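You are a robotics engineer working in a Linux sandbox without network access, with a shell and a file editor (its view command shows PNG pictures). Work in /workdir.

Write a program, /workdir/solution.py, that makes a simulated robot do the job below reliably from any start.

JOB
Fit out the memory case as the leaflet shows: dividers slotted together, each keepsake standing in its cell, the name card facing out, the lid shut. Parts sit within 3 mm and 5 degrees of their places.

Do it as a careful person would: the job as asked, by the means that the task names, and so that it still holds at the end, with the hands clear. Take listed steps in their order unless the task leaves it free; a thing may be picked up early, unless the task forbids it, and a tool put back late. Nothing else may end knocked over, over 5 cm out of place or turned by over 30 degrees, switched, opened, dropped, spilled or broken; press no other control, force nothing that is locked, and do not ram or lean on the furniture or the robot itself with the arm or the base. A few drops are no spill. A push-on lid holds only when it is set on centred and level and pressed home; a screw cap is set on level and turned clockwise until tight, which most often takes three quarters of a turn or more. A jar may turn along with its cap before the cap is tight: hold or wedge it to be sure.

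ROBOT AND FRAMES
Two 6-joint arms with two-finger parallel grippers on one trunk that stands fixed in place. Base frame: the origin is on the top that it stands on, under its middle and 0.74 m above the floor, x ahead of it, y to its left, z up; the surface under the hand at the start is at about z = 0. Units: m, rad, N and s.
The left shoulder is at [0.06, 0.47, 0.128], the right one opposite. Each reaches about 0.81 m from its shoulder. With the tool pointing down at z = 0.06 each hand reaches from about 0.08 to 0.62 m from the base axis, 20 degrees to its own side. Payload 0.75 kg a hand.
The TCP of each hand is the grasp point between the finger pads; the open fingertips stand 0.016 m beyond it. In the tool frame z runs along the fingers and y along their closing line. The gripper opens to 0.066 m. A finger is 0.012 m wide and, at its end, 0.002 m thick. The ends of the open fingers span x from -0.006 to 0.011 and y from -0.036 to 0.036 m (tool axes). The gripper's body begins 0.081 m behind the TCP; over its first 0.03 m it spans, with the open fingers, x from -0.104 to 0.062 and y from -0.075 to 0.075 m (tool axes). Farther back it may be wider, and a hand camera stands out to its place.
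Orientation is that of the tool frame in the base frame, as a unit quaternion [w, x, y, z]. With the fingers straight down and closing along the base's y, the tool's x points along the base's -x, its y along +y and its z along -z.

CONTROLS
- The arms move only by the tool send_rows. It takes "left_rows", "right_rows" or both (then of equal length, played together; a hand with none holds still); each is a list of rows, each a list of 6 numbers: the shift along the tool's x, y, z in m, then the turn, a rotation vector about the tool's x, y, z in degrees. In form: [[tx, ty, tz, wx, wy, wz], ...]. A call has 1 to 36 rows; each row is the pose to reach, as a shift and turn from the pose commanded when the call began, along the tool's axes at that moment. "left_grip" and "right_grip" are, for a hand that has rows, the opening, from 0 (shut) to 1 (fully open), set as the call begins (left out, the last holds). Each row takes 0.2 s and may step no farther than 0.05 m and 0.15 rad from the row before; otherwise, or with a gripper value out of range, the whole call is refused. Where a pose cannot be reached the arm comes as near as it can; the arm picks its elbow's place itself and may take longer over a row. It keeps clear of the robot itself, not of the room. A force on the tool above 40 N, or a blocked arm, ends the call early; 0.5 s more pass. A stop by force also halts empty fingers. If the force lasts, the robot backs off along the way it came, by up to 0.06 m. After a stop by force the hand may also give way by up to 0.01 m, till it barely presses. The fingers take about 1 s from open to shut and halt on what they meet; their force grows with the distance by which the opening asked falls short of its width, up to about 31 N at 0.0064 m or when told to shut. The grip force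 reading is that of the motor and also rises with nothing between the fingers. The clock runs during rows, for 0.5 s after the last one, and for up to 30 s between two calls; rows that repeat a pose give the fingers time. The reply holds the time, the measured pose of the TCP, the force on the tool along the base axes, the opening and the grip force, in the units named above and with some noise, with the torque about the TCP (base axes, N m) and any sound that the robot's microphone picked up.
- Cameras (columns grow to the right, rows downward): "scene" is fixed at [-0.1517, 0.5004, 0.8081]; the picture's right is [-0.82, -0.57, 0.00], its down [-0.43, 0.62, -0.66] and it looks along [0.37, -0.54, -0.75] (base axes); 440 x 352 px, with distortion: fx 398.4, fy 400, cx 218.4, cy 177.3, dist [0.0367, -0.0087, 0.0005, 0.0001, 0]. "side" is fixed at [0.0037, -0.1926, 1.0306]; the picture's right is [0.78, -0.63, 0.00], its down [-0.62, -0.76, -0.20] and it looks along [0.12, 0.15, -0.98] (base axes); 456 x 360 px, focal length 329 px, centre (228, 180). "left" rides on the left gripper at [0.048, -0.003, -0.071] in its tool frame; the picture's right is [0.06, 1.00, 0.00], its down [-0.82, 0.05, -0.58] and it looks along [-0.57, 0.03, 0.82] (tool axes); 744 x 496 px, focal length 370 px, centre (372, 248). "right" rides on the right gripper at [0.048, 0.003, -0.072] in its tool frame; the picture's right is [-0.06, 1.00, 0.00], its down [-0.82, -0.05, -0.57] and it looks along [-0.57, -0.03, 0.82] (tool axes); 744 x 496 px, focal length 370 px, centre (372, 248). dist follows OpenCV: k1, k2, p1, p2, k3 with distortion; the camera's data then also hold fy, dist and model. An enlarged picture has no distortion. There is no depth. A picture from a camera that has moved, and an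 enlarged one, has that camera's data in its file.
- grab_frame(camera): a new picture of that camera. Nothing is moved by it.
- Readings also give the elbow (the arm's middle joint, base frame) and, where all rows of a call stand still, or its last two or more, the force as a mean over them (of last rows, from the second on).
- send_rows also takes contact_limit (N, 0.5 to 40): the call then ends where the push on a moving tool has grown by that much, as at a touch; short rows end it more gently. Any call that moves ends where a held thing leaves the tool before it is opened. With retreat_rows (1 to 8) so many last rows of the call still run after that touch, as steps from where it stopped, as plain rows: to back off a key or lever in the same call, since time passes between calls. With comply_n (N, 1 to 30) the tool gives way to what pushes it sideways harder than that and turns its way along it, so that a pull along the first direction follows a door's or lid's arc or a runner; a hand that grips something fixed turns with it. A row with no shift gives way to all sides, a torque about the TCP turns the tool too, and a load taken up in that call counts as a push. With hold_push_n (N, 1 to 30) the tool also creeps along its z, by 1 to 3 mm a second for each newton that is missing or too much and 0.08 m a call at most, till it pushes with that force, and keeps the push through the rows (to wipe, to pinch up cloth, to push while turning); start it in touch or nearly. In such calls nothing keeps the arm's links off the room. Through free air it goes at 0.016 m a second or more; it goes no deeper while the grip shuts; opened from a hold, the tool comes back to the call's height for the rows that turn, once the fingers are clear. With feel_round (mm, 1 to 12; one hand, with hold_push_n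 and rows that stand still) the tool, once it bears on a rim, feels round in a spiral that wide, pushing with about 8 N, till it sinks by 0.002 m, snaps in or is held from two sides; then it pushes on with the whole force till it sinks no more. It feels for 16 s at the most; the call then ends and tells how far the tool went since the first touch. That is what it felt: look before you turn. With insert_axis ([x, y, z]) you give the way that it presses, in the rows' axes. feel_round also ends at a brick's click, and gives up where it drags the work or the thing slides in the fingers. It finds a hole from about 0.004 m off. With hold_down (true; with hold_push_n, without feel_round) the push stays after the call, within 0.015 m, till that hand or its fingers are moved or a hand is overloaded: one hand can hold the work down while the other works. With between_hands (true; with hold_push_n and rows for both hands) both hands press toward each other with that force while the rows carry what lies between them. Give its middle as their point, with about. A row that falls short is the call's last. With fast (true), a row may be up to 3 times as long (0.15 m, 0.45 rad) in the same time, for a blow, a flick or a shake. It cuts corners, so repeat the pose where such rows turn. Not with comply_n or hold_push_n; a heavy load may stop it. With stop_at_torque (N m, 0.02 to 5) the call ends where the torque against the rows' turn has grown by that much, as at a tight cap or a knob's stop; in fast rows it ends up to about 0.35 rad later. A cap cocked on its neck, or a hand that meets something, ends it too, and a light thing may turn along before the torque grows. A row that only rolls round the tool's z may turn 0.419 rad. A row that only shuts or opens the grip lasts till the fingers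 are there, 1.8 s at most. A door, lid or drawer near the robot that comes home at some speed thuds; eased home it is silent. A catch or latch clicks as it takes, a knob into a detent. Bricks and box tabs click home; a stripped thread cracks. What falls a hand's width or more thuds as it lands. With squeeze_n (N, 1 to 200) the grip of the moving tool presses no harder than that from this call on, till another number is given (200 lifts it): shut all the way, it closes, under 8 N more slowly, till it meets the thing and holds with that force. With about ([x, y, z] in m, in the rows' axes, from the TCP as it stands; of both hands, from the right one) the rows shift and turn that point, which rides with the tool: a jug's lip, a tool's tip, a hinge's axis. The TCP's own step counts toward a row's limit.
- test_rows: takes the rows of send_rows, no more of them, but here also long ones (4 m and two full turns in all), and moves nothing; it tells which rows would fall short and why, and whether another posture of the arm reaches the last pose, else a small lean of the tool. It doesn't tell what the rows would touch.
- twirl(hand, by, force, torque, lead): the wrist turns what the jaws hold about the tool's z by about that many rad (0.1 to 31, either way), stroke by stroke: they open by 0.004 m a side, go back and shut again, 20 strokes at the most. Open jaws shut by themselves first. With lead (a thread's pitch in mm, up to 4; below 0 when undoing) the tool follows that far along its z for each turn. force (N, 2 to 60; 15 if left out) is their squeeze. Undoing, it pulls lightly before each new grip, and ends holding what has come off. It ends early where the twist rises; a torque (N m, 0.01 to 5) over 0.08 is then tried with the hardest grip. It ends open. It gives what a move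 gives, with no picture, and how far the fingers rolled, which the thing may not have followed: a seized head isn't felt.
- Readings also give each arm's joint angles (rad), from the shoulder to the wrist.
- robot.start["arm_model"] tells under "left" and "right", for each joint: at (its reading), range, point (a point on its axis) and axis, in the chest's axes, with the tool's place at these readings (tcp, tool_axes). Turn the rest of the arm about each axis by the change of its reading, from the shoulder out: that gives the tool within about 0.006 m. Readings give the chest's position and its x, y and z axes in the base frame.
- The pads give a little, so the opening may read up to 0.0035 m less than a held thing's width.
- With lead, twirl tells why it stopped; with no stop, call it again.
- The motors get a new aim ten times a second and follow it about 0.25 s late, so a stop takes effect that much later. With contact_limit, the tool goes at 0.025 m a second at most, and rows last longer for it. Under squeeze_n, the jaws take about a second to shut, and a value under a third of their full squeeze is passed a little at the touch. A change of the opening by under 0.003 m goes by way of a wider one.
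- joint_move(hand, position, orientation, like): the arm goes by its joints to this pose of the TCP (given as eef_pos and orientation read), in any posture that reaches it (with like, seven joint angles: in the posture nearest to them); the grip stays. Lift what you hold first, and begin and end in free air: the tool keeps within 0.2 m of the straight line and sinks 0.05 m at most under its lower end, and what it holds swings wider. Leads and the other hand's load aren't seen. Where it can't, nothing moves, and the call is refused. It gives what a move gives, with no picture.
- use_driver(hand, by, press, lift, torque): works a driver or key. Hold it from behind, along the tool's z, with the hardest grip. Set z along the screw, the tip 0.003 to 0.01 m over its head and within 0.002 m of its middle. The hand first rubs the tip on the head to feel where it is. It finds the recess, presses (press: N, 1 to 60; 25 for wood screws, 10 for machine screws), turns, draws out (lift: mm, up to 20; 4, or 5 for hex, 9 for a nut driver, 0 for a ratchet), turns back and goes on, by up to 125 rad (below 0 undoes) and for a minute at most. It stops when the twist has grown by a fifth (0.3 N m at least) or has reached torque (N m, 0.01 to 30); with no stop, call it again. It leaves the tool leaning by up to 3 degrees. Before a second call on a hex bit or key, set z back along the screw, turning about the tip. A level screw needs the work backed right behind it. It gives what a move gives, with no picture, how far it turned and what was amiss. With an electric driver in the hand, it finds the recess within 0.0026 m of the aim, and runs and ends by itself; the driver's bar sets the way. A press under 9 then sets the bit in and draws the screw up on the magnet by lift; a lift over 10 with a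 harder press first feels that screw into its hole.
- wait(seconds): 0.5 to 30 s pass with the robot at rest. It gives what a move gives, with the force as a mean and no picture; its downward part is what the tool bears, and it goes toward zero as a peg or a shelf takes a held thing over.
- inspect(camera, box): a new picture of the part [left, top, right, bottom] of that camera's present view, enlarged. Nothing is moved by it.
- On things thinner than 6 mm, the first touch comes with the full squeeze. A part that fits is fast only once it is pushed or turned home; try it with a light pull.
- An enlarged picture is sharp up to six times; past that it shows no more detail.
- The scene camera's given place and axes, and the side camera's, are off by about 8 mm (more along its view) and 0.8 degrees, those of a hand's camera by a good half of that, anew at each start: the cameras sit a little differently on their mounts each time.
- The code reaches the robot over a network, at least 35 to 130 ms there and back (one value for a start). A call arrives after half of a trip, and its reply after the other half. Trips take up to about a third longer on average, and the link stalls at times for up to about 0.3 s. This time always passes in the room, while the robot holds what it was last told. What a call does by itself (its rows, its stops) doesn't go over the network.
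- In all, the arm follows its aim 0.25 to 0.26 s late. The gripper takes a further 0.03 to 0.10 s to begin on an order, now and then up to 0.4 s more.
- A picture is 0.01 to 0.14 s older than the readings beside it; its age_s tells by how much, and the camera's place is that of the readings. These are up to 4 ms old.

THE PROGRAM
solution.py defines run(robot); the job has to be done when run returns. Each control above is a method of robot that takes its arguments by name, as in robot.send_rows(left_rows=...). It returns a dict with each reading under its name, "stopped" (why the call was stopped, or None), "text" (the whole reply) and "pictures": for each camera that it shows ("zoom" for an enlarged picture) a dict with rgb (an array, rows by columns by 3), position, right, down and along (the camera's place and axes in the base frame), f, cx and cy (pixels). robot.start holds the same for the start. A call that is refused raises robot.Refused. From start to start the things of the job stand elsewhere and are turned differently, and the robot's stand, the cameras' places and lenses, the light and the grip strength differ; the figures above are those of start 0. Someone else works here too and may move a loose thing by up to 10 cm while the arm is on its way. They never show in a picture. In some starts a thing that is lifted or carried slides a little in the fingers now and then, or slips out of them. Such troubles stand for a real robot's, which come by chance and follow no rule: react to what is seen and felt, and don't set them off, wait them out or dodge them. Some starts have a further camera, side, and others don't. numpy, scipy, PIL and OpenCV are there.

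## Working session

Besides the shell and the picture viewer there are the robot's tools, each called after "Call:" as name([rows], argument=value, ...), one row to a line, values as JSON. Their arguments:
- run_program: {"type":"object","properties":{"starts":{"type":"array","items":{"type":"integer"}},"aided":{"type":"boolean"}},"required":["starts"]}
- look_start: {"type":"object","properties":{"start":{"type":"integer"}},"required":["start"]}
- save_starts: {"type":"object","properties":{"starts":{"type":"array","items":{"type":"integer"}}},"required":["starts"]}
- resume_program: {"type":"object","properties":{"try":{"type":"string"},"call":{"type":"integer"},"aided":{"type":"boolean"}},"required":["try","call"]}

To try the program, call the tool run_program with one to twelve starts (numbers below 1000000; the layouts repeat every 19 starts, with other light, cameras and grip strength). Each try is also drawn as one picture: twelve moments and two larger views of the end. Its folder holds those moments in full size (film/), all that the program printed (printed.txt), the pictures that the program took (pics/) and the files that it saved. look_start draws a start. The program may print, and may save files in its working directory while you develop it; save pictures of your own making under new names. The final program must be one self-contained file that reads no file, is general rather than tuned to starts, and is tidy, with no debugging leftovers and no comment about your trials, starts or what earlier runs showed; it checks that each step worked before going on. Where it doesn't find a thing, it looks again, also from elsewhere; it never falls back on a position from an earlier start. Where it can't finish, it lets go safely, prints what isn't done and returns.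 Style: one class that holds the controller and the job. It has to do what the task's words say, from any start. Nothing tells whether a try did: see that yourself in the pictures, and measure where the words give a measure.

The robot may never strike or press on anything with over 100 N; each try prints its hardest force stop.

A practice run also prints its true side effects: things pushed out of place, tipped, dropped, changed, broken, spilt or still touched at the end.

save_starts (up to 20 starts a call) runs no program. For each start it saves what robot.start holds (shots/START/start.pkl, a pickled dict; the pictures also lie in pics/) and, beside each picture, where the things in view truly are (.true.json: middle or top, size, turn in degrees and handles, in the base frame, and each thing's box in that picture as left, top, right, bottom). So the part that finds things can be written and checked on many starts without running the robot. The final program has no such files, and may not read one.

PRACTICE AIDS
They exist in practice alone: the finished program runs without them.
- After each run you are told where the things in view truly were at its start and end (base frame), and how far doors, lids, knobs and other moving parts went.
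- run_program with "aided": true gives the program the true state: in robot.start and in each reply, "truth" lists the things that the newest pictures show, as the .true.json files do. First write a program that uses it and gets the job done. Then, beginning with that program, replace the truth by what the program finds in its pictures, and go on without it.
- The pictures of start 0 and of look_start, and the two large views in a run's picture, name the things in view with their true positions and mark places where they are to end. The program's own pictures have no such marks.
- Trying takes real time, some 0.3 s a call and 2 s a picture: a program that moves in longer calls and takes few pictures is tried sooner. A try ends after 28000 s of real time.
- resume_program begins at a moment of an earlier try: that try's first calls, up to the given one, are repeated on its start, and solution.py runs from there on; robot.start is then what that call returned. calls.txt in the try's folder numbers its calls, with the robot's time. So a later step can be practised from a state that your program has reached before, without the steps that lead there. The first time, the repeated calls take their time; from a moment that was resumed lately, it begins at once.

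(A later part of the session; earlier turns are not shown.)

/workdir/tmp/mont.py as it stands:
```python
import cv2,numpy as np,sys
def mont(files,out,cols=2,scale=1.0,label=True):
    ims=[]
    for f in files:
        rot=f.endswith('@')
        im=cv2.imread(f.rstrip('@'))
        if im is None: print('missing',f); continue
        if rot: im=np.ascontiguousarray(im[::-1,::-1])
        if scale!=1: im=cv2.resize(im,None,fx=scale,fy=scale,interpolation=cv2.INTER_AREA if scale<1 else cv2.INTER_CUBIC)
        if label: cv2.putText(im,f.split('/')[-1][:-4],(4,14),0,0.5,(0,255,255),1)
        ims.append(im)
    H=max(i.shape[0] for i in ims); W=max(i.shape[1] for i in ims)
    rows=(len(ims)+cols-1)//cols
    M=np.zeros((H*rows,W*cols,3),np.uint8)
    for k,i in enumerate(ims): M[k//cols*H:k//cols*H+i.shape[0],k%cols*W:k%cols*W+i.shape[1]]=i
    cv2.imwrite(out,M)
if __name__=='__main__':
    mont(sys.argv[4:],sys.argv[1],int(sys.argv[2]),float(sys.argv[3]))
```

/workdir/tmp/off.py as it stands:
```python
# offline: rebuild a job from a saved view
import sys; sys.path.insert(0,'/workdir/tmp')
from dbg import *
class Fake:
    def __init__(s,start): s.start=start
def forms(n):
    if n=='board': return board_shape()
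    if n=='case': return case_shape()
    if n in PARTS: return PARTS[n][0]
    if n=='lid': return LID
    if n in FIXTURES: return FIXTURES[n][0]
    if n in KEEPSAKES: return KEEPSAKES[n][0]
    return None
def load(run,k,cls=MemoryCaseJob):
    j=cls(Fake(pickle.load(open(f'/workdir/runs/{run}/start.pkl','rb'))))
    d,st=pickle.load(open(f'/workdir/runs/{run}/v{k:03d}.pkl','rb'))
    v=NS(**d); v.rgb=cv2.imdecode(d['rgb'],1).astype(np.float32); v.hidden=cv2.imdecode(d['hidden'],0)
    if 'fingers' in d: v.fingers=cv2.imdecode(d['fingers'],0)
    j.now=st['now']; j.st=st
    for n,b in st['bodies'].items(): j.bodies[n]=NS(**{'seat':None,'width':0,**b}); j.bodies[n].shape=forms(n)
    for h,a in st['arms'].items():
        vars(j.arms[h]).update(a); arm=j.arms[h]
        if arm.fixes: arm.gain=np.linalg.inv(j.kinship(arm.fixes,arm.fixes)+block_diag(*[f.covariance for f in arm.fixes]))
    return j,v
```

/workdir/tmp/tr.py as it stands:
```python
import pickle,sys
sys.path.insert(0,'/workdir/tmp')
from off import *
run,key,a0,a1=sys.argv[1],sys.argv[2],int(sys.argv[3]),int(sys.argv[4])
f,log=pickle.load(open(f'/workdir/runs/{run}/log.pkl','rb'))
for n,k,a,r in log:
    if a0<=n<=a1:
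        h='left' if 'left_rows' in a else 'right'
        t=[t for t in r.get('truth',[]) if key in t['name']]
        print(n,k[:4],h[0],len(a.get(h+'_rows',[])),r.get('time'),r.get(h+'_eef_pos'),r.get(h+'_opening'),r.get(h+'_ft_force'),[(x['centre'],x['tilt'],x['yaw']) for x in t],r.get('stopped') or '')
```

Call:
run_program(starts=[4,5,7,8,9,10], aided=true)

```text
start 4: the program ran to its end; ended at 608 s after 408 calls; force stops 0; side effects: none; picture: runs/017_start4/film.png
truly, at the start (base frame, m): long divider middle [0.185, 0.245, 0.021], turned -90.0 degrees; short divider middle [0.185, -0.245, 0.021], turned -90.0 degrees; long divider middle [0.232, 0.245, 0.021], turned -90.0 degrees; short divider middle [0.232, -0.245, 0.021], turned -90.0 degrees; model lighthouse middle [0.32, -0.162, 0.022], turned 38.0 degrees; little sand jar middle [0.406, -0.045, 0.022], turned -112.0 degrees; sea urchin shell middle [0.112, -0.017, 0.011], turned -4.0 degrees; pocket compass middle [0.464, -0.289, 0.01], turned -77.0 degrees; beach pebble middle [0.429, -0.11, 0.016], turned 12.0 degrees; model buoy middle [0.334, -0.229, 0.021], turned -129.0 degrees; kite string reel middle [0.101, -0.157, 0.013], turned 154.0 degrees; larch cone middle [0.335, -0.387, 0.022], turned 111.0 degrees; green-topped film tub middle [0.112, 0.123, 0.015], turned -64.0 degrees; glazed lid middle [0.358, 0.25, 0.021], turned -90.0 degrees; seaside name card middle [0.285, -0.21, 0.022], turned -90.0 degrees; memory case middle [0.262, -0.015, 0.028], turned -90.0 degrees
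truly, at the end (base frame, m): long divider middle [0.239, -0.014, 0.026], turned -90.0 degrees; short divider middle [0.265, -0.05, 0.026], turned -179.0 degrees; long divider middle [0.291, -0.014, 0.026], turned -90.0 degrees; short divider middle [0.265, 0.022, 0.026], turned -179.0 degrees; model lighthouse middle [0.317, 0.057, 0.027], turned -37.0 degrees; little sand jar middle [0.317, -0.014, 0.027], turned -157.0 degrees; sea urchin shell middle [0.316, -0.086, 0.022], turned -139.0 degrees; pocket compass middle [0.264, 0.057, 0.018], turned -91.0 degrees; beach pebble middle [0.264, -0.014, 0.021], turned -33.0 degrees; model buoy middle [0.266, -0.086, 0.026], turned -173.0 degrees; kite string reel middle [0.213, 0.058, 0.024], turned 80.0 degrees; larch cone middle [0.214, -0.015, 0.027], turned 97.0 degrees; green-topped film tub middle [0.212, -0.087, 0.026], turned 10.0 degrees; glazed lid middle [0.266, -0.015, 0.059], turned -90.0 degrees; seaside name card middle [0.18, -0.014, 0.028], turned -90.0 degrees; cream keepsake tray middle [0.402, 0.74, 0.013], turned -90.0 degrees
0.66  2.38  0.33 -0.03 -0.34] call 289
   above True 26.8 view 86
   put [ 0.43  0.57 -0.5   0.08 -0.2   0.  ] [-1.8, -5.8, 2.3] call 300
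   sight v87 moved 0.4 [2085.39, 2.47, 1.0, 105.2] ([-0.1, 0.3, 0.0], 'tilt', 0) 
   off 0.2
larch cone call 304 t 451.8
   sight v88 moved 0.2 [1355.98, 2.25, 1.0, 295.11] ([0.0, -0.3, 0.0], 'tilt', 0) 
   sight v89 moved 0.1 [1315.08, 2.22, 1.0, 247.96] ([0.1, -0.3, 0.0], 'tilt', 0) 
   grasp 28.8 of 30.0 12.7 [-0.39  2.37 -0.78  0.6   0.28 -0.1 ] call 316
   above True 28.8 view 90
   put [-1.05  0.86 -0.26  0.32  0.2  -0.23] [-1.2, -3.3, 4.3] call 325
   put [ 0.65  0.09 -0.17  0.01 -0.2  -0.14] [0.4, 1.0, 5.3] call 330
   sight v91 moved 0.5 [1389.86, 2.32, 1.0, 120.47] ([0.3, -0.3, 0.0], 'tilt', 0) 
   off 0.5
film tub call 334 t 488.0
   sight v92 moved 0.2 [2115.63, 2.4, 1.0, 31.56] ([-0.3, 0.6, 0.0], 'tilt', 0) 
   sight v93 moved 0.1 [1875.44, 2.1, 1.0, 29.71] ([-0.3, 0.6, 0.0], 'tilt', 0) 
   grasp 30.0 of 32.4 13.5 [-0.2  -0.61  0.53 -0.02 -0.08 -0.07] call 345
   above True 30.0 view 94
   put [-0.33 -0.11  0.08 -0.14  0.13 -0.28] [4.4, -17.6, 2.3] call 354
   sight v95 moved 1.3 [2357.58, 2.66, 1.0, 76.42] ([-0.1, -0.4, 0.0], 'tilt', 0) 
   off 1.3
name card call 358 t 523.6
   grasp 0.0008 33.5 [-0.31  0.   -0.2  -0.09 -0.36 -0.22]
      own 0 change [ 1.    0.25 -0.59  0.47  0.12  0.01] y -1.0
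       [[2.1, -1.4, 45.8], [2.0, -1.4, 46.0]] [1.9, 6.2, -0.6] [-0.9, -1.8, 1.1] call 371 view 98
      own 0 change [ 0.56 -1.17 -0.27 -0.16  0.07 -0.06] y -1.56
       [[2.2, -0.3, 13.3], [2.1, -0.3, 13.1]] [1.4, 3.2, -0.7] [2.7, 11.0, -1.4] call 379 view 100
       [[0.5, 0.2, 0.6], [0.5, 0.2, 0.7]] [1.2, 2.1, 0.2] [0.0, -1.3, -3.0] call 383 view 101
lid call 383 t 562.8
   sight v102 moved 0.3 None ([0.2, 0.3, -0.4], 'tilt', 0) 
   sight v103 moved 0.2 None ([0.3, 0.4, -0.4], 'tilt', 0) 
   grasp 21.2 of 22.4 33.5 [-0.38 -0.12  0.25 -0.47  0.14  0.36] call 391
       [[-1.9, -1.1, 19.7], [0.1, -1.1, 21.2], [-1.9, -2.5, 20.1], [0.1, -2.5, 21.7]] [-3.9, 11.2, -4.2] [-3.5, -3.8, -0.7] call 395 view 104
      change [-0.45 -1.06  0.39 -0.48  0.23 -0.06]
       [[1.3, -0.7, 0.3], [0.8, -0.7, 0.2], [1.3, -0.4, 0.0], [0.8, -0.4, -0.0]] [-4.4, 12.3, -0.8] [-1.8, -2.1, -0.6] call 402 view 105
      change [ 0.12 -0.09  0.    0.22  0.07  0.12]
       [[1.0, -0.6, 0.1], [1.0, -0.6, 0.2], [1.0, -0.6, 0.1], [1.0, -0.6, 0.1]] [0.6, -0.7, -3.6] [-0.8, -1.4, -0.1] call 406 view 106
calls 408 views 106 robot time 607.5 real 940

start 5: the program ran to its end; ended at 629 s after 420 calls; force stops 0; side effects: none; picture: runs/017_start5/film.png
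truly, at the start (base frame, m): long divider middle [0.185, 0.245, 0.021], turned -90.0 degrees; short divider middle [0.185, -0.245, 0.021], turned -90.0 degrees; long divider middle [0.232, 0.245, 0.021], turned -90.0 degrees; short divider middle [0.232, -0.245, 0.021], turned -90.0 degrees; model lighthouse middle [0.242, -0.366, 0.022], turned 104.0 degrees; little sand jar middle [0.436, -0.074, 0.022], turned -114.0 degrees; sea urchin shell middle [0.322, -0.178, 0.017], turned -22.0 degrees; pocket compass middle [0.037, -0.162, 0.007], turned -136.0 degrees; beach pebble middle [0.396, -0.379, 0.016], turned 9.0 degrees; model buoy middle [0.406, -0.438, 0.015], turned 43.0 degrees; kite string reel middle [0.137, -0.105, 0.016], turned 171.0 degrees; larch cone middle [0.103, -0.171, 0.016], turned 60.0 degrees; green-topped film tub middle [0.284, -0.305, 0.021], turned 168.0 degrees; glazed lid middle [0.358, 0.25, 0.021], turned -90.0 degrees; seaside name card middle [0.285, -0.21, 0.022], turned -90.0 degrees; green twine spool middle [0.615, 0.54, 0.025], turned 90.0 degrees
truly, at the end (base frame, m): long divider middle [0.24, -0.013, 0.026], turned -90.0 degrees; short divider middle [0.265, -0.05, 0.026], turned -180.0 degrees; long divider middle [0.292, -0.013, 0.026], turned -90.0 degrees; short divider middle [0.266, 0.022, 0.026], turned -180.0 degrees; model lighthouse middle [0.319, 0.058, 0.027], turned 75.0 degrees; little sand jar middle [0.319, -0.014, 0.027], turned -159.0 degrees; sea urchin shell middle [0.319, -0.085, 0.022], turned -82.0 degrees; pocket compass middle [0.265, 0.057, 0.018], turned 135.0 degrees; beach pebble middle [0.266, -0.013, 0.021], turned -7.0 degrees; model buoy middle [0.266, -0.087, 0.026], turned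 43.0 degrees; kite string reel middle [0.213, 0.058, 0.024], turned -114.0 degrees; larch cone middle [0.213, -0.013, 0.027], turned -12.0 degrees; green-topped film tub middle [0.214, -0.086, 0.026], turned 137.0 degrees; glazed lid middle [0.267, -0.013, 0.059], turned -90.0 degrees; seaside name card middle [0.18, -0.013, 0.028], turned -90.0 degrees; folded cream baby top middle [0.402, 0.736, 0.034], turned -89.0 degrees
e True 30.0 view 89
   put [-0.02 -0.47 -0.22 -0.1  -0.05 -0.03] [0.5, 0.6, 4.6] call 347
   sight v90 moved 1.2 [2173.41, 2.43, 1.0, 24.14] ([-0.5, 0.3, 0.0], 'tilt', 0) 
   off 1.2
name card call 351 t 516.0
   grasp 0.0008 32.8 [-0.27  0.    0.08 -0.12 -0.03  0.05]
      own 0 change [-0.6  -0.19 -0.04  0.32  0.15 -0.02] y 0.6
       [[0.2, -1.0, 45.8], [-0.1, -1.0, 45.7]] [2.6, 5.8, -0.8] [0.5, 0.1, 2.5] call 364 view 93
      own 0 change [-0.66  0.16  0.64 -0.46  0.02  0.01] y 1.26
       [[0.2, 0.9, 15.4], [0.1, 0.9, 14.9]] [1.7, 3.8, -0.4] [1.5, 11.3, -1.7] call 370 view 95
       [[0.1, -0.2, -0.1], [0.2, -0.2, -0.0]] [1.0, 2.3, -0.3] [1.4, 4.7, -1.1] call 374 view 96
lid call 374 t 549.7
   sight v97 moved 0.3 None ([0.1, -0.1, -0.4], 'tilt', 0) 
   spot v98 left UNLOCATED []
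   spot v101 left  [('lid', ([-0.3, 0.2, 0.4], 'tilt', 0))]
   sight v101 moved 1000.8 None ([-0.3, 0.2, 0.4], 'tilt', 0) 
   sight v102 moved 0.8 None ([0.1, -0.1, -0.3], 'tilt', 0) 
   spot v103 left UNLOCATED []
   spot v106 left  [('lid', ([-0.3, 0.1, 0.5], 'tilt', 0))]
   sight v106 moved 1000.9 None ([-0.3, 0.1, 0.5], 'tilt', 0) 
   spot v107 left UNLOCATED [('lid', ([0.1, 0.2, -0.5], 'tilt', 0))]
   sight v107 moved 1001.0 None ([0.1, 0.2, -0.5], 'tilt', 0) UNLOCATED
   spot v108 left UNLOCATED [('lid', ([-0.3, 0.4, -1.2], 'tilt', 0))]
   sight v108 moved 1000.8 None ([-0.3, 0.4, -1.2], 'tilt', 0) UNLOCATED
   spot v109 left UNLOCATED [('lid', ([-0.1, -0.1, -1.0], 'tilt', 0))]
   sight v109 moved 1000.6 None ([-0.1, -0.1, -1.0], 'tilt', 0) UNLOCATED
   spot v110 left UNLOCATED [('lid', ([0.1, 0.3, -0.3], 'tilt', 0))]
   sight v110 moved 1000.9 None ([0.1, 0.3, -0.3], 'tilt', 0) UNLOCATED
Trying again: the lid is never where it was seen.
   sight v111 moved 0.3 None ([0.3, 0.1, -0.4], 'tilt', 0) 
   sight v112 moved 0.2 None ([0.1, -0.0, -0.4], 'tilt', 0) 
   grasp 21.3 of 22.4 33.4 [-0.02 -0.1   0.55 -0.01  0.16  0.08] call 403
       [[-3.5, 1.7, 13.5], [-1.8, 1.7, 15.8], [-3.5, 0.5, 14.4], [-1.8, 0.5, 16.7]] [-3.0, 9.7, -3.7] [-1.9, -5.4, -2.9] call 407 view 113
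      change [-1.18 -0.85  0.65 -0.52 -0.32 -0.14]
       [[1.2, 0.9, 0.1], [1.2, 0.9, 0.2], [1.2, 0.9, -0.0], [1.2, 0.9, 0.1]] [-2.1, 7.0, 3.5] [-1.5, -3.5, 0.4] call 414 view 114
      change [ 2.01  1.12 -0.22  0.33 -0.17  0.28]
       [[1.1, 1.2, -0.4], [1.5, 1.2, -0.1], [1.1, 0.9, -0.2], [1.5, 0.9, 0.1]] [0.6, -1.3, -4.5] [-1.2, -2.6, 0.1] call 418 view 115
calls 420 views 115 robot time 629.0 real 992

start 7: the program ran to its end; ended at 693 s after 468 calls; force stops 0; side effects: none; picture: runs/017_start7/film.png
truly, at the start (base frame, m): long divider middle [0.185, 0.245, 0.021], turned -90.0 degrees; short divider middle [0.185, -0.245, 0.021], turned -90.0 degrees; long divider middle [0.232, 0.245, 0.021], turned -90.0 degrees; short divider middle [0.232, -0.245, 0.021], turned -90.0 degrees; model lighthouse middle [0.386, -0.43, 0.016], turned 8.0 degrees; little sand jar middle [0.112, -0.116, 0.016], turned 43.0 degrees; sea urchin shell middle [0.449, -0.218, 0.017], turned -68.0 degrees; pocket compass middle [0.231, -0.361, 0.013], turned -173.0 degrees; beach pebble middle [0.412, -0.056, 0.016], turned -110.0 degrees; model buoy middle [0.394, -0.251, 0.021], turned 164.0 degrees; kite string reel middle [0.534, -0.283, 0.013], turned 58.0 degrees; larch cone middle [0.449, -0.281, 0.022], turned 77.0 degrees; green-topped film tub middle [0.412, 0.012, 0.021], turned 50.0 degrees; glazed lid middle [0.358, 0.25, 0.021], turned -90.0 degrees; seaside name card middle [0.285, -0.21, 0.022], turned -90.0 degrees; memory case middle [0.262, -0.015, 0.028], turned -90.0 degrees
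truly, at the end (base frame, m): long divider middle [0.24, -0.015, 0.026], turned -90.0 degrees; short divider middle [0.266, -0.05, 0.026], turned -179.0 degrees; long divider middle [0.291, -0.014, 0.026], turned -90.0 degrees; short divider middle [0.266, 0.022, 0.026], turned -179.0 degrees; model lighthouse middle [0.318, 0.057, 0.027], turned 8.0 degrees; little sand jar middle [0.318, -0.014, 0.027], turned -31.0 degrees; sea urchin shell middle [0.318, -0.085, 0.022], turned -130.0 degrees; pocket compass middle [0.266, 0.057, 0.018], turned 157.0 degrees; beach pebble middle [0.265, -0.015, 0.021], turned -154.0 degrees; model buoy middle [0.266, -0.087, 0.026], turned 134.0 degrees; kite string reel middle [0.215, 0.056, 0.024], turned 117.0 degrees; larch cone middle [0.216, -0.014, 0.027], turned 62.0 degrees; green-topped film tub middle [0.214, -0.085, 0.026], turned 110.0 degrees; glazed lid middle [0.358, 0.25, 0.021], turned -90.0 degrees; seaside name card middle [0.18, -0.013, 0.028], turned -89.0 degrees; folded cream baby top middle [0.402, 0.736, 0.034], turned -89.0 degrees
.5, 1.2, -1.1], 'tilt', 0) UNLOCATED
   spot v110 left UNLOCATED [('lid', ([0.7, 1.3, -0.9], 'tilt', 0))]
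   sight v110 moved 1000.3 None ([0.7, 1.3, -0.9], 'tilt', 0) UNLOCATED
   spot v111 left UNLOCATED [('lid', ([0.6, 1.3, -1.0], 'tilt', 0))]
   sight v111 moved 1000.1 None ([0.6, 1.3, -1.0], 'tilt', 0) UNLOCATED
   spot v112 left UNLOCATED [('lid', ([0.5, 1.5, -0.9], 'tilt', 0))]
   sight v112 moved 1000.3 None ([0.5, 1.5, -0.9], 'tilt', 0) UNLOCATED
   spot v113 left UNLOCATED [('lid', ([0.8, 1.1, -0.9], 'tilt', 0))]
   sight v113 moved 1000.5 None ([0.8, 1.1, -0.9], 'tilt', 0) UNLOCATED
Trying again: the lid is never where it was seen.
   spot v114 left UNLOCATED [('lid', ([0.4, 1.1, -1.0], 'tilt', 0))]
   sight v114 moved 1000.4 None ([0.4, 1.1, -1.0], 'tilt', 0) UNLOCATED
   spot v115 left UNLOCATED [('lid', ([0.6, 1.4, -1.0], 'tilt', 0))]
   sight v115 moved 1000.4 None ([0.6, 1.4, -1.0], 'tilt', 0) UNLOCATED
   spot v116 left UNLOCATED [('lid', ([0.7, 1.3, -0.5], 'tilt', 0))]
   sight v116 moved 1000.5 None ([0.7, 1.3, -0.5], 'tilt', 0) UNLOCATED
   spot v117 left UNLOCATED [('lid', ([0.7, 1.3, -1.0], 'tilt', 0))]
   sight v117 moved 1000.5 None ([0.7, 1.3, -1.0], 'tilt', 0) UNLOCATED
   spot v118 left UNLOCATED [('lid', ([0.4, 1.1, -1.0], 'tilt', 0))]
   sight v118 moved 1000.3 None ([0.4, 1.1, -1.0], 'tilt', 0) UNLOCATED
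   spot v119 left UNLOCATED [('lid', ([0.7, 1.2, -1.3], 'tilt', 0))]
   sight v119 moved 1000.4 None ([0.7, 1.2, -1.3], 'tilt', 0) UNLOCATED
Trying again: the lid is never where it was seen.
   spot v120 left UNLOCATED [('lid', ([0.6, 1.1, -0.9], 'tilt', 0))]
   sight v120 moved 1000.4 None ([0.6, 1.1, -0.9], 'tilt', 0) UNLOCATED
   spot v121 left UNLOCATED [('lid', ([0.6, 1.4, -0.7], 'tilt', 0))]
   sight v121 moved 1000.3 None ([0.6, 1.4, -0.7], 'tilt', 0) UNLOCATED
   spot v122 left UNLOCATED [('lid', ([0.6, 1.2, -0.8], 'tilt', 0))]
   sight v122 moved 1000.2 None ([0.6, 1.2, -0.8], 'tilt', 0) UNLOCATED
   spot v123 left UNLOCATED [('lid', ([0.7, 1.5, -0.6], 'tilt', 0))]
   sight v123 moved 1000.4 None ([0.7, 1.5, -0.6], 'tilt', 0) UNLOCATED
   spot v124 left UNLOCATED [('lid', ([0.4, 1.2, -1.0], 'tilt', 0))]
   sight v124 moved 1000.6 None ([0.4, 1.2, -1.0], 'tilt', 0) UNLOCATED
   spot v125 left UNLOCATED [('lid', ([0.6, 1.4, -1.1], 'tilt', 0))]
   sight v125 moved 1000.3 None ([0.6, 1.4, -1.1], 'tilt', 0) UNLOCATED
Stopped: the lid is never where it was seen. Not done: lid.
calls 468 views 125 robot time 693.2 real 1110

start 8: the program ran to its end; ended at 550 s after 296 calls; force stops 0; side effects: none; picture: runs/017_start8/film.png
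truly, at the start (base frame, m): long divider middle [0.185, 0.245, 0.021], turned -90.0 degrees; short divider middle [0.185, -0.245, 0.021], turned -90.0 degrees; long divider middle [0.232, 0.245, 0.021], turned -90.0 degrees; short divider middle [0.232, -0.245, 0.021], turned -90.0 degrees; model lighthouse middle [0.142, -0.292, 0.019], turned -172.0 degrees; little sand jar middle [0.503, -0.32, 0.016], turned 9.0 degrees; sea urchin shell middle [0.388, 0.07, 0.017], turned 16.0 degrees; pocket compass middle [0.275, -0.354, 0.013], turned 98.0 degrees; beach pebble middle [0.119, 0.053, 0.01], turned 15.0 degrees; model buoy middle [0.391, -0.186, 0.021], turned 88.0 degrees; kite string reel middle [0.41, -0.246, 0.019], turned 14.0 degrees; larch cone middle [0.406, -0.373, 0.022], turned 125.0 degrees; green-topped film tub middle [0.438, -0.038, 0.021], turned 0.0 degrees; glazed lid middle [0.358, 0.25, 0.021], turned -90.0 degrees; seaside name card middle [0.285, -0.21, 0.022], turned -90.0 degrees; memory case middle [0.262, -0.015, 0.028], turned -90.0 degrees
truly, at the end (base frame, m): long divider middle [0.24, -0.014, 0.026], turned -90.0 degrees; short divider middle [0.266, -0.049, 0.026], turned -180.0 degrees; long divider middle [0.292, -0.014, 0.026], turned -90.0 degrees; short divider middle [0.266, 0.022, 0.026], turned -180.0 degrees; model lighthouse middle [0.156, -0.283, 0.016], turned -101.0 degrees; little sand jar middle [0.503, -0.32, 0.016], turned 9.0 degrees; sea urchin shell middle [0.388, 0.07, 0.017], turned 16.0 degrees; pocket compass middle [0.275, -0.354, 0.013], turned 98.0 degrees; beach pebble middle [0.119, 0.053, 0.01], turned 15.0 degrees; model buoy middle [0.391, -0.186, 0.021], turned 88.0 degrees; kite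 string reel middle [0.41, -0.246, 0.019], turned 14.0 degrees; larch cone middle [0.406, -0.373, 0.022], turned 125.0 degrees; green-topped film tub middle [0.438, -0.038, 0.021], turned 0.0 degrees; glazed lid middle [0.358, 0.25, 0.021], turned -90.0 degrees; seaside name card middle [0.285, -0.21, 0.022], turned -90.0 degrees; pink twine spool middle [0.625, -0.55, 0.025], turned 90.0 degrees
.33 -0.12  0.14] y -0.21
       [[-0.7, 0.8, 5.6], [-0.4, 0.8, 6.5]] [0.4, 1.8, 0.9] [-0.7, -2.8, 3.0] call 148 view 53
   home
      own [ 0.63 17.  ] change [ 0.4   0.07  2.33 -0.02  0.04  0.1 ] y -0.59
       [[-0.4, 0.8, -1.0], [-0.2, 0.8, -0.9]] [0.1, 2.7, 0.6] [0.6, 0.8, 9.6] call 151 view 55
       [[-0.3, 1.1, -0.6], [-0.4, 1.1, -0.2]] [-0.2, 2.0, 0.5] [1.1, 2.4, 0.8] call 155 view 56
lighthouse call 155 t 239.0
   sight v57 moved 1.1 [808.53, 1.58, 1.0, -230.75] ([0.2, -0.1, -0.1], 'tilt', 26) 
   sight v58 moved 0.1 [745.12, 1.48, 1.0, -215.19] ([0.2, -0.1, -0.1], 'tilt', 26) 
   grasp 20.9 of 20.8 12.4 [ 0.47  0.1   0.69  0.13 -0.3   0.08] call 163
   [call 165 ended early: stopped in row 7 (right hand): the held thing left the tool; the commanded pose is now the measured one ]
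Trying again: the lighthouse slipped out of the fingers.
   spot v59 right  []
   spot v62 right  []
   spot v63 right  []
   spot v64 right  []
   spot v65 right  []
   spot v66 right  []
   spot v67 right  []
   spot v68 right  []
   spot v69 right  []
   spot v70 right  []
   spot v71 right  []
   spot v72 right  []
   spot v73 left  []
   spot v74 left  []
   spot v75 right  []
   spot v76 right  []
   spot v77 right  []
   spot v78 right  []
   spot v79 right  []
   spot v80 right  []
   spot v81 left  []
Trying again: the lighthouse is nowhere to be seen.
   spot v84 left  []
   spot v85 left  []
   spot v86 left  []
   spot v87 right  []
   spot v88 right  []
   spot v89 right  []
   spot v90 right  []
   spot v91 left  []
   spot v92 left  []
   spot v93 left  []
   spot v94 right  []
   spot v95 right  []
   spot v96 right  []
   spot v97 right  []
   spot v98 right  []
   spot v99 left  []
   spot v100 left  []
   spot v101 left  []
   spot v102 left  []
   spot v103 left  []
Trying again: the lighthouse is nowhere to be seen.
   spot v106 left  []
   spot v107 left  []
   spot v108 left  []
   spot v109 right  []
   spot v110 right  []
   spot v111 right  []
   spot v112 right  []
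   spot v113 left  []
   spot v114 left  []
   spot v115 left  []
   spot v116 left  []
   spot v117 left  []
   spot v118 right  []
   spot v119 right  []
   spot v120 right  []
   spot v121 right  []
   spot v122 left  []
   spot v123 left  []
   spot v124 left  []
   spot v125 left  []
Stopped: the lighthouse is nowhere to be seen. Not done: lighthouse, sand jar, shell, compass, pebble, buoy, reel, larch cone, film tub, name card, lid.
calls 296 views 125 robot time 549.5 real 850

start 9: the program ran to its end; ended at 892 s after 580 calls; force stops 0; side effects: none; picture: runs/017_start9/film.png
truly, at the start (base frame, m): long divider middle [0.185, 0.245, 0.021], turned -90.0 degrees; short divider middle [0.185, -0.245, 0.021], turned -90.0 degrees; long divider middle [0.232, 0.245, 0.021], turned -90.0 degrees; short divider middle [0.232, -0.245, 0.021], turned -90.0 degrees; model lighthouse middle [0.109, -0.157, 0.016], turned 142.0 degrees; little sand jar middle [0.426, -0.36, 0.022], turned 108.0 degrees; sea urchin shell middle [0.436, 0.085, 0.017], turned 58.0 degrees; pocket compass middle [0.252, -0.388, 0.013], turned 153.0 degrees; beach pebble middle [0.408, -0.278, 0.016], turned -43.0 degrees; model buoy middle [0.357, -0.171, 0.021], turned 18.0 degrees; kite string reel middle [0.417, -0.03, 0.019], turned 68.0 degrees; larch cone middle [0.102, -0.032, 0.016], turned 165.0 degrees; green-topped film tub middle [0.116, 0.096, 0.015], turned -68.0 degrees; glazed lid middle [0.37, 0.348, 0.021], turned 96.0 degrees; seaside name card middle [0.285, -0.21, 0.022], turned -90.0 degrees; memory case middle [0.262, -0.015, 0.028], turned -90.0 degrees
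truly, at the end (base frame, m): long divider middle [0.238, -0.015, 0.026], turned -90.0 degrees; short divider middle [0.264, -0.052, 0.026], turned 178.0 degrees; long divider middle [0.29, -0.016, 0.026], turned -90.0 degrees; short divider middle [0.264, 0.02, 0.026], turned 179.0 degrees; model lighthouse middle [0.317, 0.057, 0.027], turned 67.0 degrees; little sand jar middle [0.317, -0.016, 0.027], turned 93.0 degrees; sea urchin shell middle [0.317, -0.088, 0.022], turned -4.0 degrees; pocket compass middle [0.263, 0.055, 0.018], turned 138.0 degrees; beach pebble middle [0.264, -0.016, 0.021], turned -73.0 degrees; model buoy middle [0.264, -0.088, 0.026], turned -43.0 degrees; kite string reel middle [0.213, 0.058, 0.024], turned 29.0 degrees; larch cone middle [0.211, -0.016, 0.027], turned -135.0 degrees; green-topped film tub middle [0.211, -0.088, 0.026], turned -157.0 degrees; glazed lid middle [0.266, -0.015, 0.059], turned 90.0 degrees; seaside name card middle [0.179, -0.016, 0.028], turned -90.0 degrees; folded cream baby top middle [0.403, 0.736, 0.034], turned -89.0 degrees
153 left UNLOCATED [('lid', ([0.1, 0.1, -0.2], 'tilt', 0))]
   sight v153 moved 1000.3 None ([0.1, 0.1, -0.2], 'tilt', 0) UNLOCATED
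   sight v154 moved 0.3 None ([0.3, 0.2, -0.5], 'tilt', 0) 
   spot v155 left UNLOCATED []
   spot v158 left  [('lid', ([-0.1, -0.2, -0.3], 'tilt', 0))]
   sight v158 moved 1000.4 None ([-0.1, -0.2, -0.3], 'tilt', 0) 
Trying again: the lid is never where it was seen.
   sight v159 moved 0.1 None ([0.0, -0.1, -0.4], 'tilt', 0) 
   spot v160 left UNLOCATED []
   spot v163 left  [('lid', ([-0.3, 0.0, 0.4], 'tilt', 0))]
   sight v163 moved 1000.9 None ([-0.3, 0.0, 0.4], 'tilt', 0) 
   sight v164 moved 0.9 None ([0.2, 0.2, -0.3], 'tilt', 0) 
   spot v165 left UNLOCATED []
   spot v168 left  [('lid', ([-0.1, -0.2, -0.3], 'tilt', 0))]
   sight v168 moved 1000.4 None ([-0.1, -0.2, -0.3], 'tilt', 0) 
   sight v169 moved 0.4 None ([0.2, 0.1, -0.4], 'tilt', 0) 
   spot v170 left UNLOCATED []
   spot v173 left  [('lid', ([-0.1, -0.2, -0.3], 'tilt', 0))]
   sight v173 moved 1000.4 None ([-0.1, -0.2, -0.3], 'tilt', 0) 
   sight v174 moved 0.3 None ([0.2, 0.1, -0.4], 'tilt', 0) 
   spot v175 left UNLOCATED []
   spot v178 left  [('lid', ([-0.1, -0.2, -0.4], 'tilt', 0))]
   sight v178 moved 1000.3 None ([-0.1, -0.2, -0.4], 'tilt', 0) 
   sight v179 moved 0.4 None ([0.2, 0.2, -0.4], 'tilt', 0) 
   spot v180 left UNLOCATED []
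   spot v183 left  [('lid', ([-0.1, -0.2, -0.3], 'tilt', 0))]
   sight v183 moved 1000.4 None ([-0.1, -0.2, -0.3], 'tilt', 0) 
   sight v184 moved 0.2 None ([-0.0, -0.0, -0.3], 'tilt', 0) 
   spot v185 left UNLOCATED []
   spot v188 left  [('lid', ([-0.1, -0.2, -0.4], 'tilt', 0))]
   sight v188 moved 1000.1 None ([-0.1, -0.2, -0.4], 'tilt', 0) 
Trying again: the lid is never where it was seen.
   sight v189 moved 0.3 None ([0.2, 0.1, -0.4], 'tilt', 0) 
   sight v190 moved 0.4 None ([-0.2, -0.1, -0.2], 'tilt', 0) 
   grasp 21.2 of 22.4 28.0 [-0.87  0.32 -0.51  0.28  0.22 -0.19] call 563
       [[4.4, -1.8, 14.2], [2.0, -1.8, 16.6], [4.3, -0.0, 18.3], [1.9, -0.1, 20.7]] [-3.6, 8.1, -2.6] [0.1, -4.7, -2.2] call 567 view 191
      change [ 0.19 -1.11  0.84 -0.15 -0.58 -0.25]
       [[1.3, 0.9, 0.0], [1.2, 0.9, 0.3], [1.3, 1.0, 0.0], [1.2, 1.0, 0.3]] [-4.4, 14.3, 1.2] [0.2, -3.3, 0.0] call 574 view 192
      change [-0.52  1.03 -1.48  0.3   0.56  0.16]
       [[1.5, 0.8, -0.1], [1.1, 0.8, 0.2], [1.5, 1.0, -0.1], [1.1, 1.0, 0.2]] [0.3, 0.7, -4.9] [0.0, -2.6, -0.8] call 578 view 193
calls 580 views 193 robot time 891.5 real 1372

start 10: the program ran to its end; ended at 668 s after 447 calls; force stops 0; side effects: none; picture: runs/017_start10/film.png
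truly, at the start (base frame, m): long divider middle [0.185, 0.245, 0.021], turned -90.0 degrees; short divider middle [0.185, -0.245, 0.021], turned -90.0 degrees; long divider middle [0.232, 0.245, 0.021], turned -90.0 degrees; short divider middle [0.232, -0.245, 0.021], turned -90.0 degrees; model lighthouse middle [0.432, -0.151, 0.022], turned 27.0 degrees; little sand jar middle [0.343, -0.29, 0.022], turned 25.0 degrees; sea urchin shell middle [0.412, 0.08, 0.017], turned 170.0 degrees; pocket compass middle [0.444, -0.215, 0.013], turned 34.0 degrees; beach pebble middle [0.442, -0.079, 0.016], turned 129.0 degrees; model buoy middle [0.138, -0.251, 0.017], turned -144.0 degrees; kite string reel middle [0.514, -0.317, 0.013], turned 94.0 degrees; larch cone middle [0.065, -0.165, 0.016], turned -109.0 degrees; green-topped film tub middle [0.397, 0.03, 0.021], turned 177.0 degrees; glazed lid middle [0.369, 0.298, 0.021], turned 82.0 degrees; seaside name card middle [0.285, -0.21, 0.022], turned -90.0 degrees; memory case middle [0.262, -0.015, 0.028], turned -90.0 degrees
truly, at the end (base frame, m): long divider middle [0.223, -0.016, 0.032], turned -90.0 degrees; short divider middle [0.249, -0.052, 0.03], turned 179.0 degrees; long divider middle [0.275, -0.016, 0.029], turned -90.0 degrees; short divider middle [0.249, 0.02, 0.03], turned 179.0 degrees; model lighthouse middle [0.302, 0.056, 0.028], turned -17.0 degrees; little sand jar middle [0.302, -0.016, 0.028], turned -5.0 degrees; sea urchin shell middle [0.302, -0.087, 0.023], turned 63.0 degrees; pocket compass middle [0.249, 0.055, 0.022], turned -27.0 degrees; beach pebble middle [0.25, -0.016, 0.025], turned 84.0 degrees; model buoy middle [0.249, -0.087, 0.03], turned -177.0 degrees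; kite string reel middle [0.199, 0.057, 0.031], turned 79.0 degrees; larch cone middle [0.2, -0.015, 0.034], turned 161.0 degrees; green-topped film tub middle [0.2, -0.087, 0.032], turned -120.0 degrees; glazed lid middle [0.369, 0.298, 0.021], turned 82.0 degrees; seaside name card middle [0.164, -0.015, 0.037], turned -90.0 degrees; green twine spool middle [0.615, 0.54, 0.025], turned 90.0 degrees
  0.03] [1.7, 2.3, 7.8] call 285
   sight v79 moved 0.8 [1589.98, 2.35, 1.0, 150.13] ([-0.4, 0.3, 0.0], 'tilt', 0) 
   off 1.1
reel call 289 t 428.2
   sight v80 moved 0.5 [2083.75, 2.46, 1.0, 88.8] ([-0.2, -0.2, 0.0], 'tilt', 0) UNLOCATED
   sight v81 moved 0.5 [2087.98, 2.46, 1.0, 99.41] ([-0.6, 0.1, 0.0], 'tilt', 0) UNLOCATED
   grasp 26.2 of 30.2 13.1 [ 0.17 -0.57  0.17 -0.12  0.24 -0.15] call 299
   above True 26.2 view 82
   put [ 0.48  1.2   1.08  0.24 -0.02 -0.14] [0.4, 1.8, 2.0] call 307
   put [ 1.05  0.18 -1.07 -0.09 -0.24 -0.01] [0.3, 2.4, 4.6] call 312
   sight v83 moved 0.8 [2089.17, 2.47, 1.0, 108.65] ([-0.6, -0.2, 0.0], 'tilt', 0) 
   off 0.9
larch cone call 316 t 463.5
   sight v84 moved 0.5 [1198.52, 2.01, 1.0, 174.77] ([0.3, 1.0, 0.0], 'tilt', 0) 
   sight v85 moved 0.2 [1215.42, 2.05, 1.0, 199.52] ([0.5, 1.0, 0.0], 'tilt', 0) 
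   grasp 28.6 of 30.0 13.3 [ 0.17 -0.43  0.23  0.1  -0.17  0.01] call 323
   above True 28.6 view 86
   put [ 0.4   1.04 -0.99  0.1   0.03  0.07] [0.5, 0.1, 5.8] call 332
   put [ 0.62 -0.02 -1.12 -0.01 -0.24  0.14] [0.3, 0.8, 4.5] call 336
   sight v87 moved 1.6 [1357.36, 2.25, 1.0, 148.67] ([-0.1, -0.2, 0.0], 'tilt', 0) 
   off 1.6
film tub call 340 t 495.6
   sight v88 moved 1.2 [2311.82, 2.57, 1.0, -3.11] ([-0.6, 0.8, 0.0], 'tilt', 0) 
   sight v89 moved 0.2 [2287.62, 2.54, 1.0, -3.55] ([-0.4, 0.7, 0.0], 'tilt', 0) 
   grasp 29.9 of 32.4 14.1 [-0.11 -0.96 -0.51 -0.22 -0.13  0.03] call 351
   above True 29.9 view 90
   put [ 0.52  0.07 -0.22 -0.17 -0.11  0.  ] [3.5, -9.6, 10.1] call 361
   sight v91 moved 2.1 [2250.43, 2.49, 1.0, 50.82] ([-0.3, 0.6, 0.0], 'tilt', 0) 
   off 1.1
name card call 365 t 531.5
   grasp 0.0011 23.2 [-1.16  0.   -0.2   0.23 -0.25  0.17]
      own 0 change [ 0.73  0.03  0.17  0.12 -0.04  0.02] y -0.73
       [[1.5, 0.5, 45.9], [1.7, 0.5, 45.7]] [1.3, 5.2, -0.9] [0.6, 1.1, 1.8] call 379 view 94
      own 0 change [ 0.77 -1.12 -0.64 -0.58 -0.06  0.04] y -1.5
       [[1.8, -0.7, 13.6], [1.6, -0.7, 13.2]] [1.5, 2.6, 0.2] [1.5, 11.3, -1.5] call 386 view 96
Trying again: the name card does not sit in its place.
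   grasp 0.009 23.4 [-2.78  0.    0.93  0.44 -0.05  0.38]
Trying again: the name card is not seen in the hand.
   grasp 0.0077 23.4 [1.2  0.   3.4  0.08 0.51 0.13]
Trying again: the name card is not seen in the hand.
   grasp 0.0 18.5 [1.15 0.   3.7  0.04 0.47 0.15]
Stopped: the name card is not seen in the hand. Not done: name card, lid.
calls 447 views 109 robot time 667.8 real 1061
```

```bash
cd /workdir && export OMP_NUM_THREADS=1 OPENBLAS_NUM_THREADS=1 && python3 tmp/tr.py 017_start10 "memory case" 378 394 | cut -c1-250;  python3 tmp/tr.py 017_start10 "name card" 378 394 | cut -c1-250; python3 tmp/mont.py tmp/a.png 3 0.7 runs/017_start10/v09[3-8].jpg
```

```text
378 grab r 0 None None None None [([0.261, -0.016, 0.028], 0, -90.0)] 
379 insp r 0 None None None None [([0.261, -0.016, 0.028], 0, -90.0)] 
380 send r 2 559.1 [0.165, -0.0085, 0.102] 0.0011 [2.6, 11.3, 0.4] [([0.261, -0.016, 0.028], 0, -90.0)] 
381 send r 3 560.3 [0.1653, -0.0089, 0.0778] 0.0011 [-0.2, 0.8, 3.1] [([0.261, -0.016, 0.028], 0, -90.0)] 
382 send r 1 561.2 [0.1695, -0.0075, 0.0767] 0.0011 [-2.2, -9.7, -1.7] [([0.261, -0.016, 0.028], 0, -90.0)] 
383 send r 1 562.0 [0.169, -0.0088, 0.0786] 0.0011 [2.7, 10.7, -1.4] [([0.261, -0.016, 0.028], 0, -90.0)] 
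384 send r 11 564.9 [0.1729, -0.0085, 0.0674] 0.0011 [1.5, 11.3, -1.5] [([0.262, -0.016, 0.028], 0, -90.0)] 
385 grab r 0 None None None None [([0.262, -0.016, 0.028], 0, -90.0)] 
386 insp r 0 None None None None [([0.262, -0.016, 0.028], 0, -90.0)] 
387 send r 1 567.2 [0.1742, -0.0092, 0.0678] 0.0161 [1.2, 7.2, -2.1] [([0.262, -0.016, 0.028], 0, -90.0)] 
388 send r 5 568.8 [0.1744, -0.0102, 0.1193] 0.0161 [0.1, -0.8, -4.4] [([0.262, -0.016, 0.028], 0, -90.0)] 
389 send r 1 570.2 [0.1738, -0.01, 0.1227] 0.0656 [-1.1, -0.9, -3.5] [([0.262, -0.016, 0.028], 0, -90.0)] 
390 insp r 0 None None None None [([0.262, -0.016, 0.028], 0, -90.0)] 
391 send r 16 575.8 [0.3146, -0.4501, 0.2004] 0.0656 [-4.8, 0.6, -4.6] [([0.262, -0.016, 0.028], 0, -90.0)] 
392 send l 13 579.5 [0.1749, -0.0208, 0.0953] 0.066 [-2.5, 9.5, -1.1] [([0.262, -0.016, 0.028], 0, -90.0)] 
393 grab r 0 None None None None [([0.262, -0.016, 0.028], 0, -90.0)] 
394 send l 1 581.4 [0.1744, -0.0192, 0.0766] 0.0198 [0.1, 0.0, 1.9] [([0.262, -0.016, 0.028], 0, -90.0)] 
378 grab r 0 None None None None [([0.18, -0.015, 0.073], 0, -90.0)] 
379 insp r 0 None None None None [([0.18, -0.015, 0.073], 0, -90.0)] 
380 send r 2 559.1 [0.165, -0.0085, 0.102] 0.0011 [2.6, 11.3, 0.4] [([0.171, -0.016, 0.076], 2, -90.0)] 
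381 send r 3 560.3 [0.1653, -0.0089, 0.0778] 0.0011 [-0.2, 0.8, 3.1] [([0.171, -0.016, 0.052], 2, -90.0)] 
382 send r 1 561.2 [0.1695, -0.0075, 0.0767] 0.0011 [-2.2, -9.7, -1.7] [([0.175, -0.015, 0.051], 2, -90.0)] 
383 send r 1 562.0 [0.169, -0.0088, 0.0786] 0.0011 [2.7, 10.7, -1.4] [([0.175, -0.016, 0.053], 2, -90.0)] 
384 send r 11 564.9 [0.1729, -0.0085, 0.0674] 0.0011 [1.5, 11.3, -1.5] [([0.179, -0.015, 0.041], 1, -90.0)] 
385 grab r 0 None None None None [([0.179, -0.015, 0.042], 1, -90.0)] 
386 insp r 0 None None None None [([0.179, -0.016, 0.042], 1, -90.0)] 
387 send r 1 567.2 [0.1742, -0.0092, 0.0678] 0.0161 [1.2, 7.2, -2.1] [([0.178, -0.016, 0.028], 3, -90.0)] 
388 send r 5 568.8 [0.1744, -0.0102, 0.1193] 0.0161 [0.1, -0.8, -4.4] [([0.178, -0.016, 0.028], 3, -90.0)] 
389 send r 1 570.2 [0.1738, -0.01, 0.1227] 0.0656 [-1.1, -0.9, -3.5] [([0.178, -0.016, 0.028], 3, -90.0)] 
390 insp r 0 None None None None [([0.178, -0.016, 0.028], 3, -90.0)] 
391 send r 16 575.8 [0.3146, -0.4501, 0.2004] 0.0656 [-4.8, 0.6, -4.6] [([0.178, -0.016, 0.028], 3, -90.0)] 
392 send l 13 579.5 [0.1749, -0.0208, 0.0953] 0.066 [-2.5, 9.5, -1.1] [([0.178, -0.016, 0.028], 3, -90.0)] 
393 grab r 0 None None None None [([0.178, -0.016, 0.028], 3, -90.0)] 
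394 send l 1 581.4 [0.1744, -0.0192, 0.0766] 0.0198 [0.1, 0.0, 1.9] [([0.178, -0.016, 0.028], 3, -90.0)] 
```

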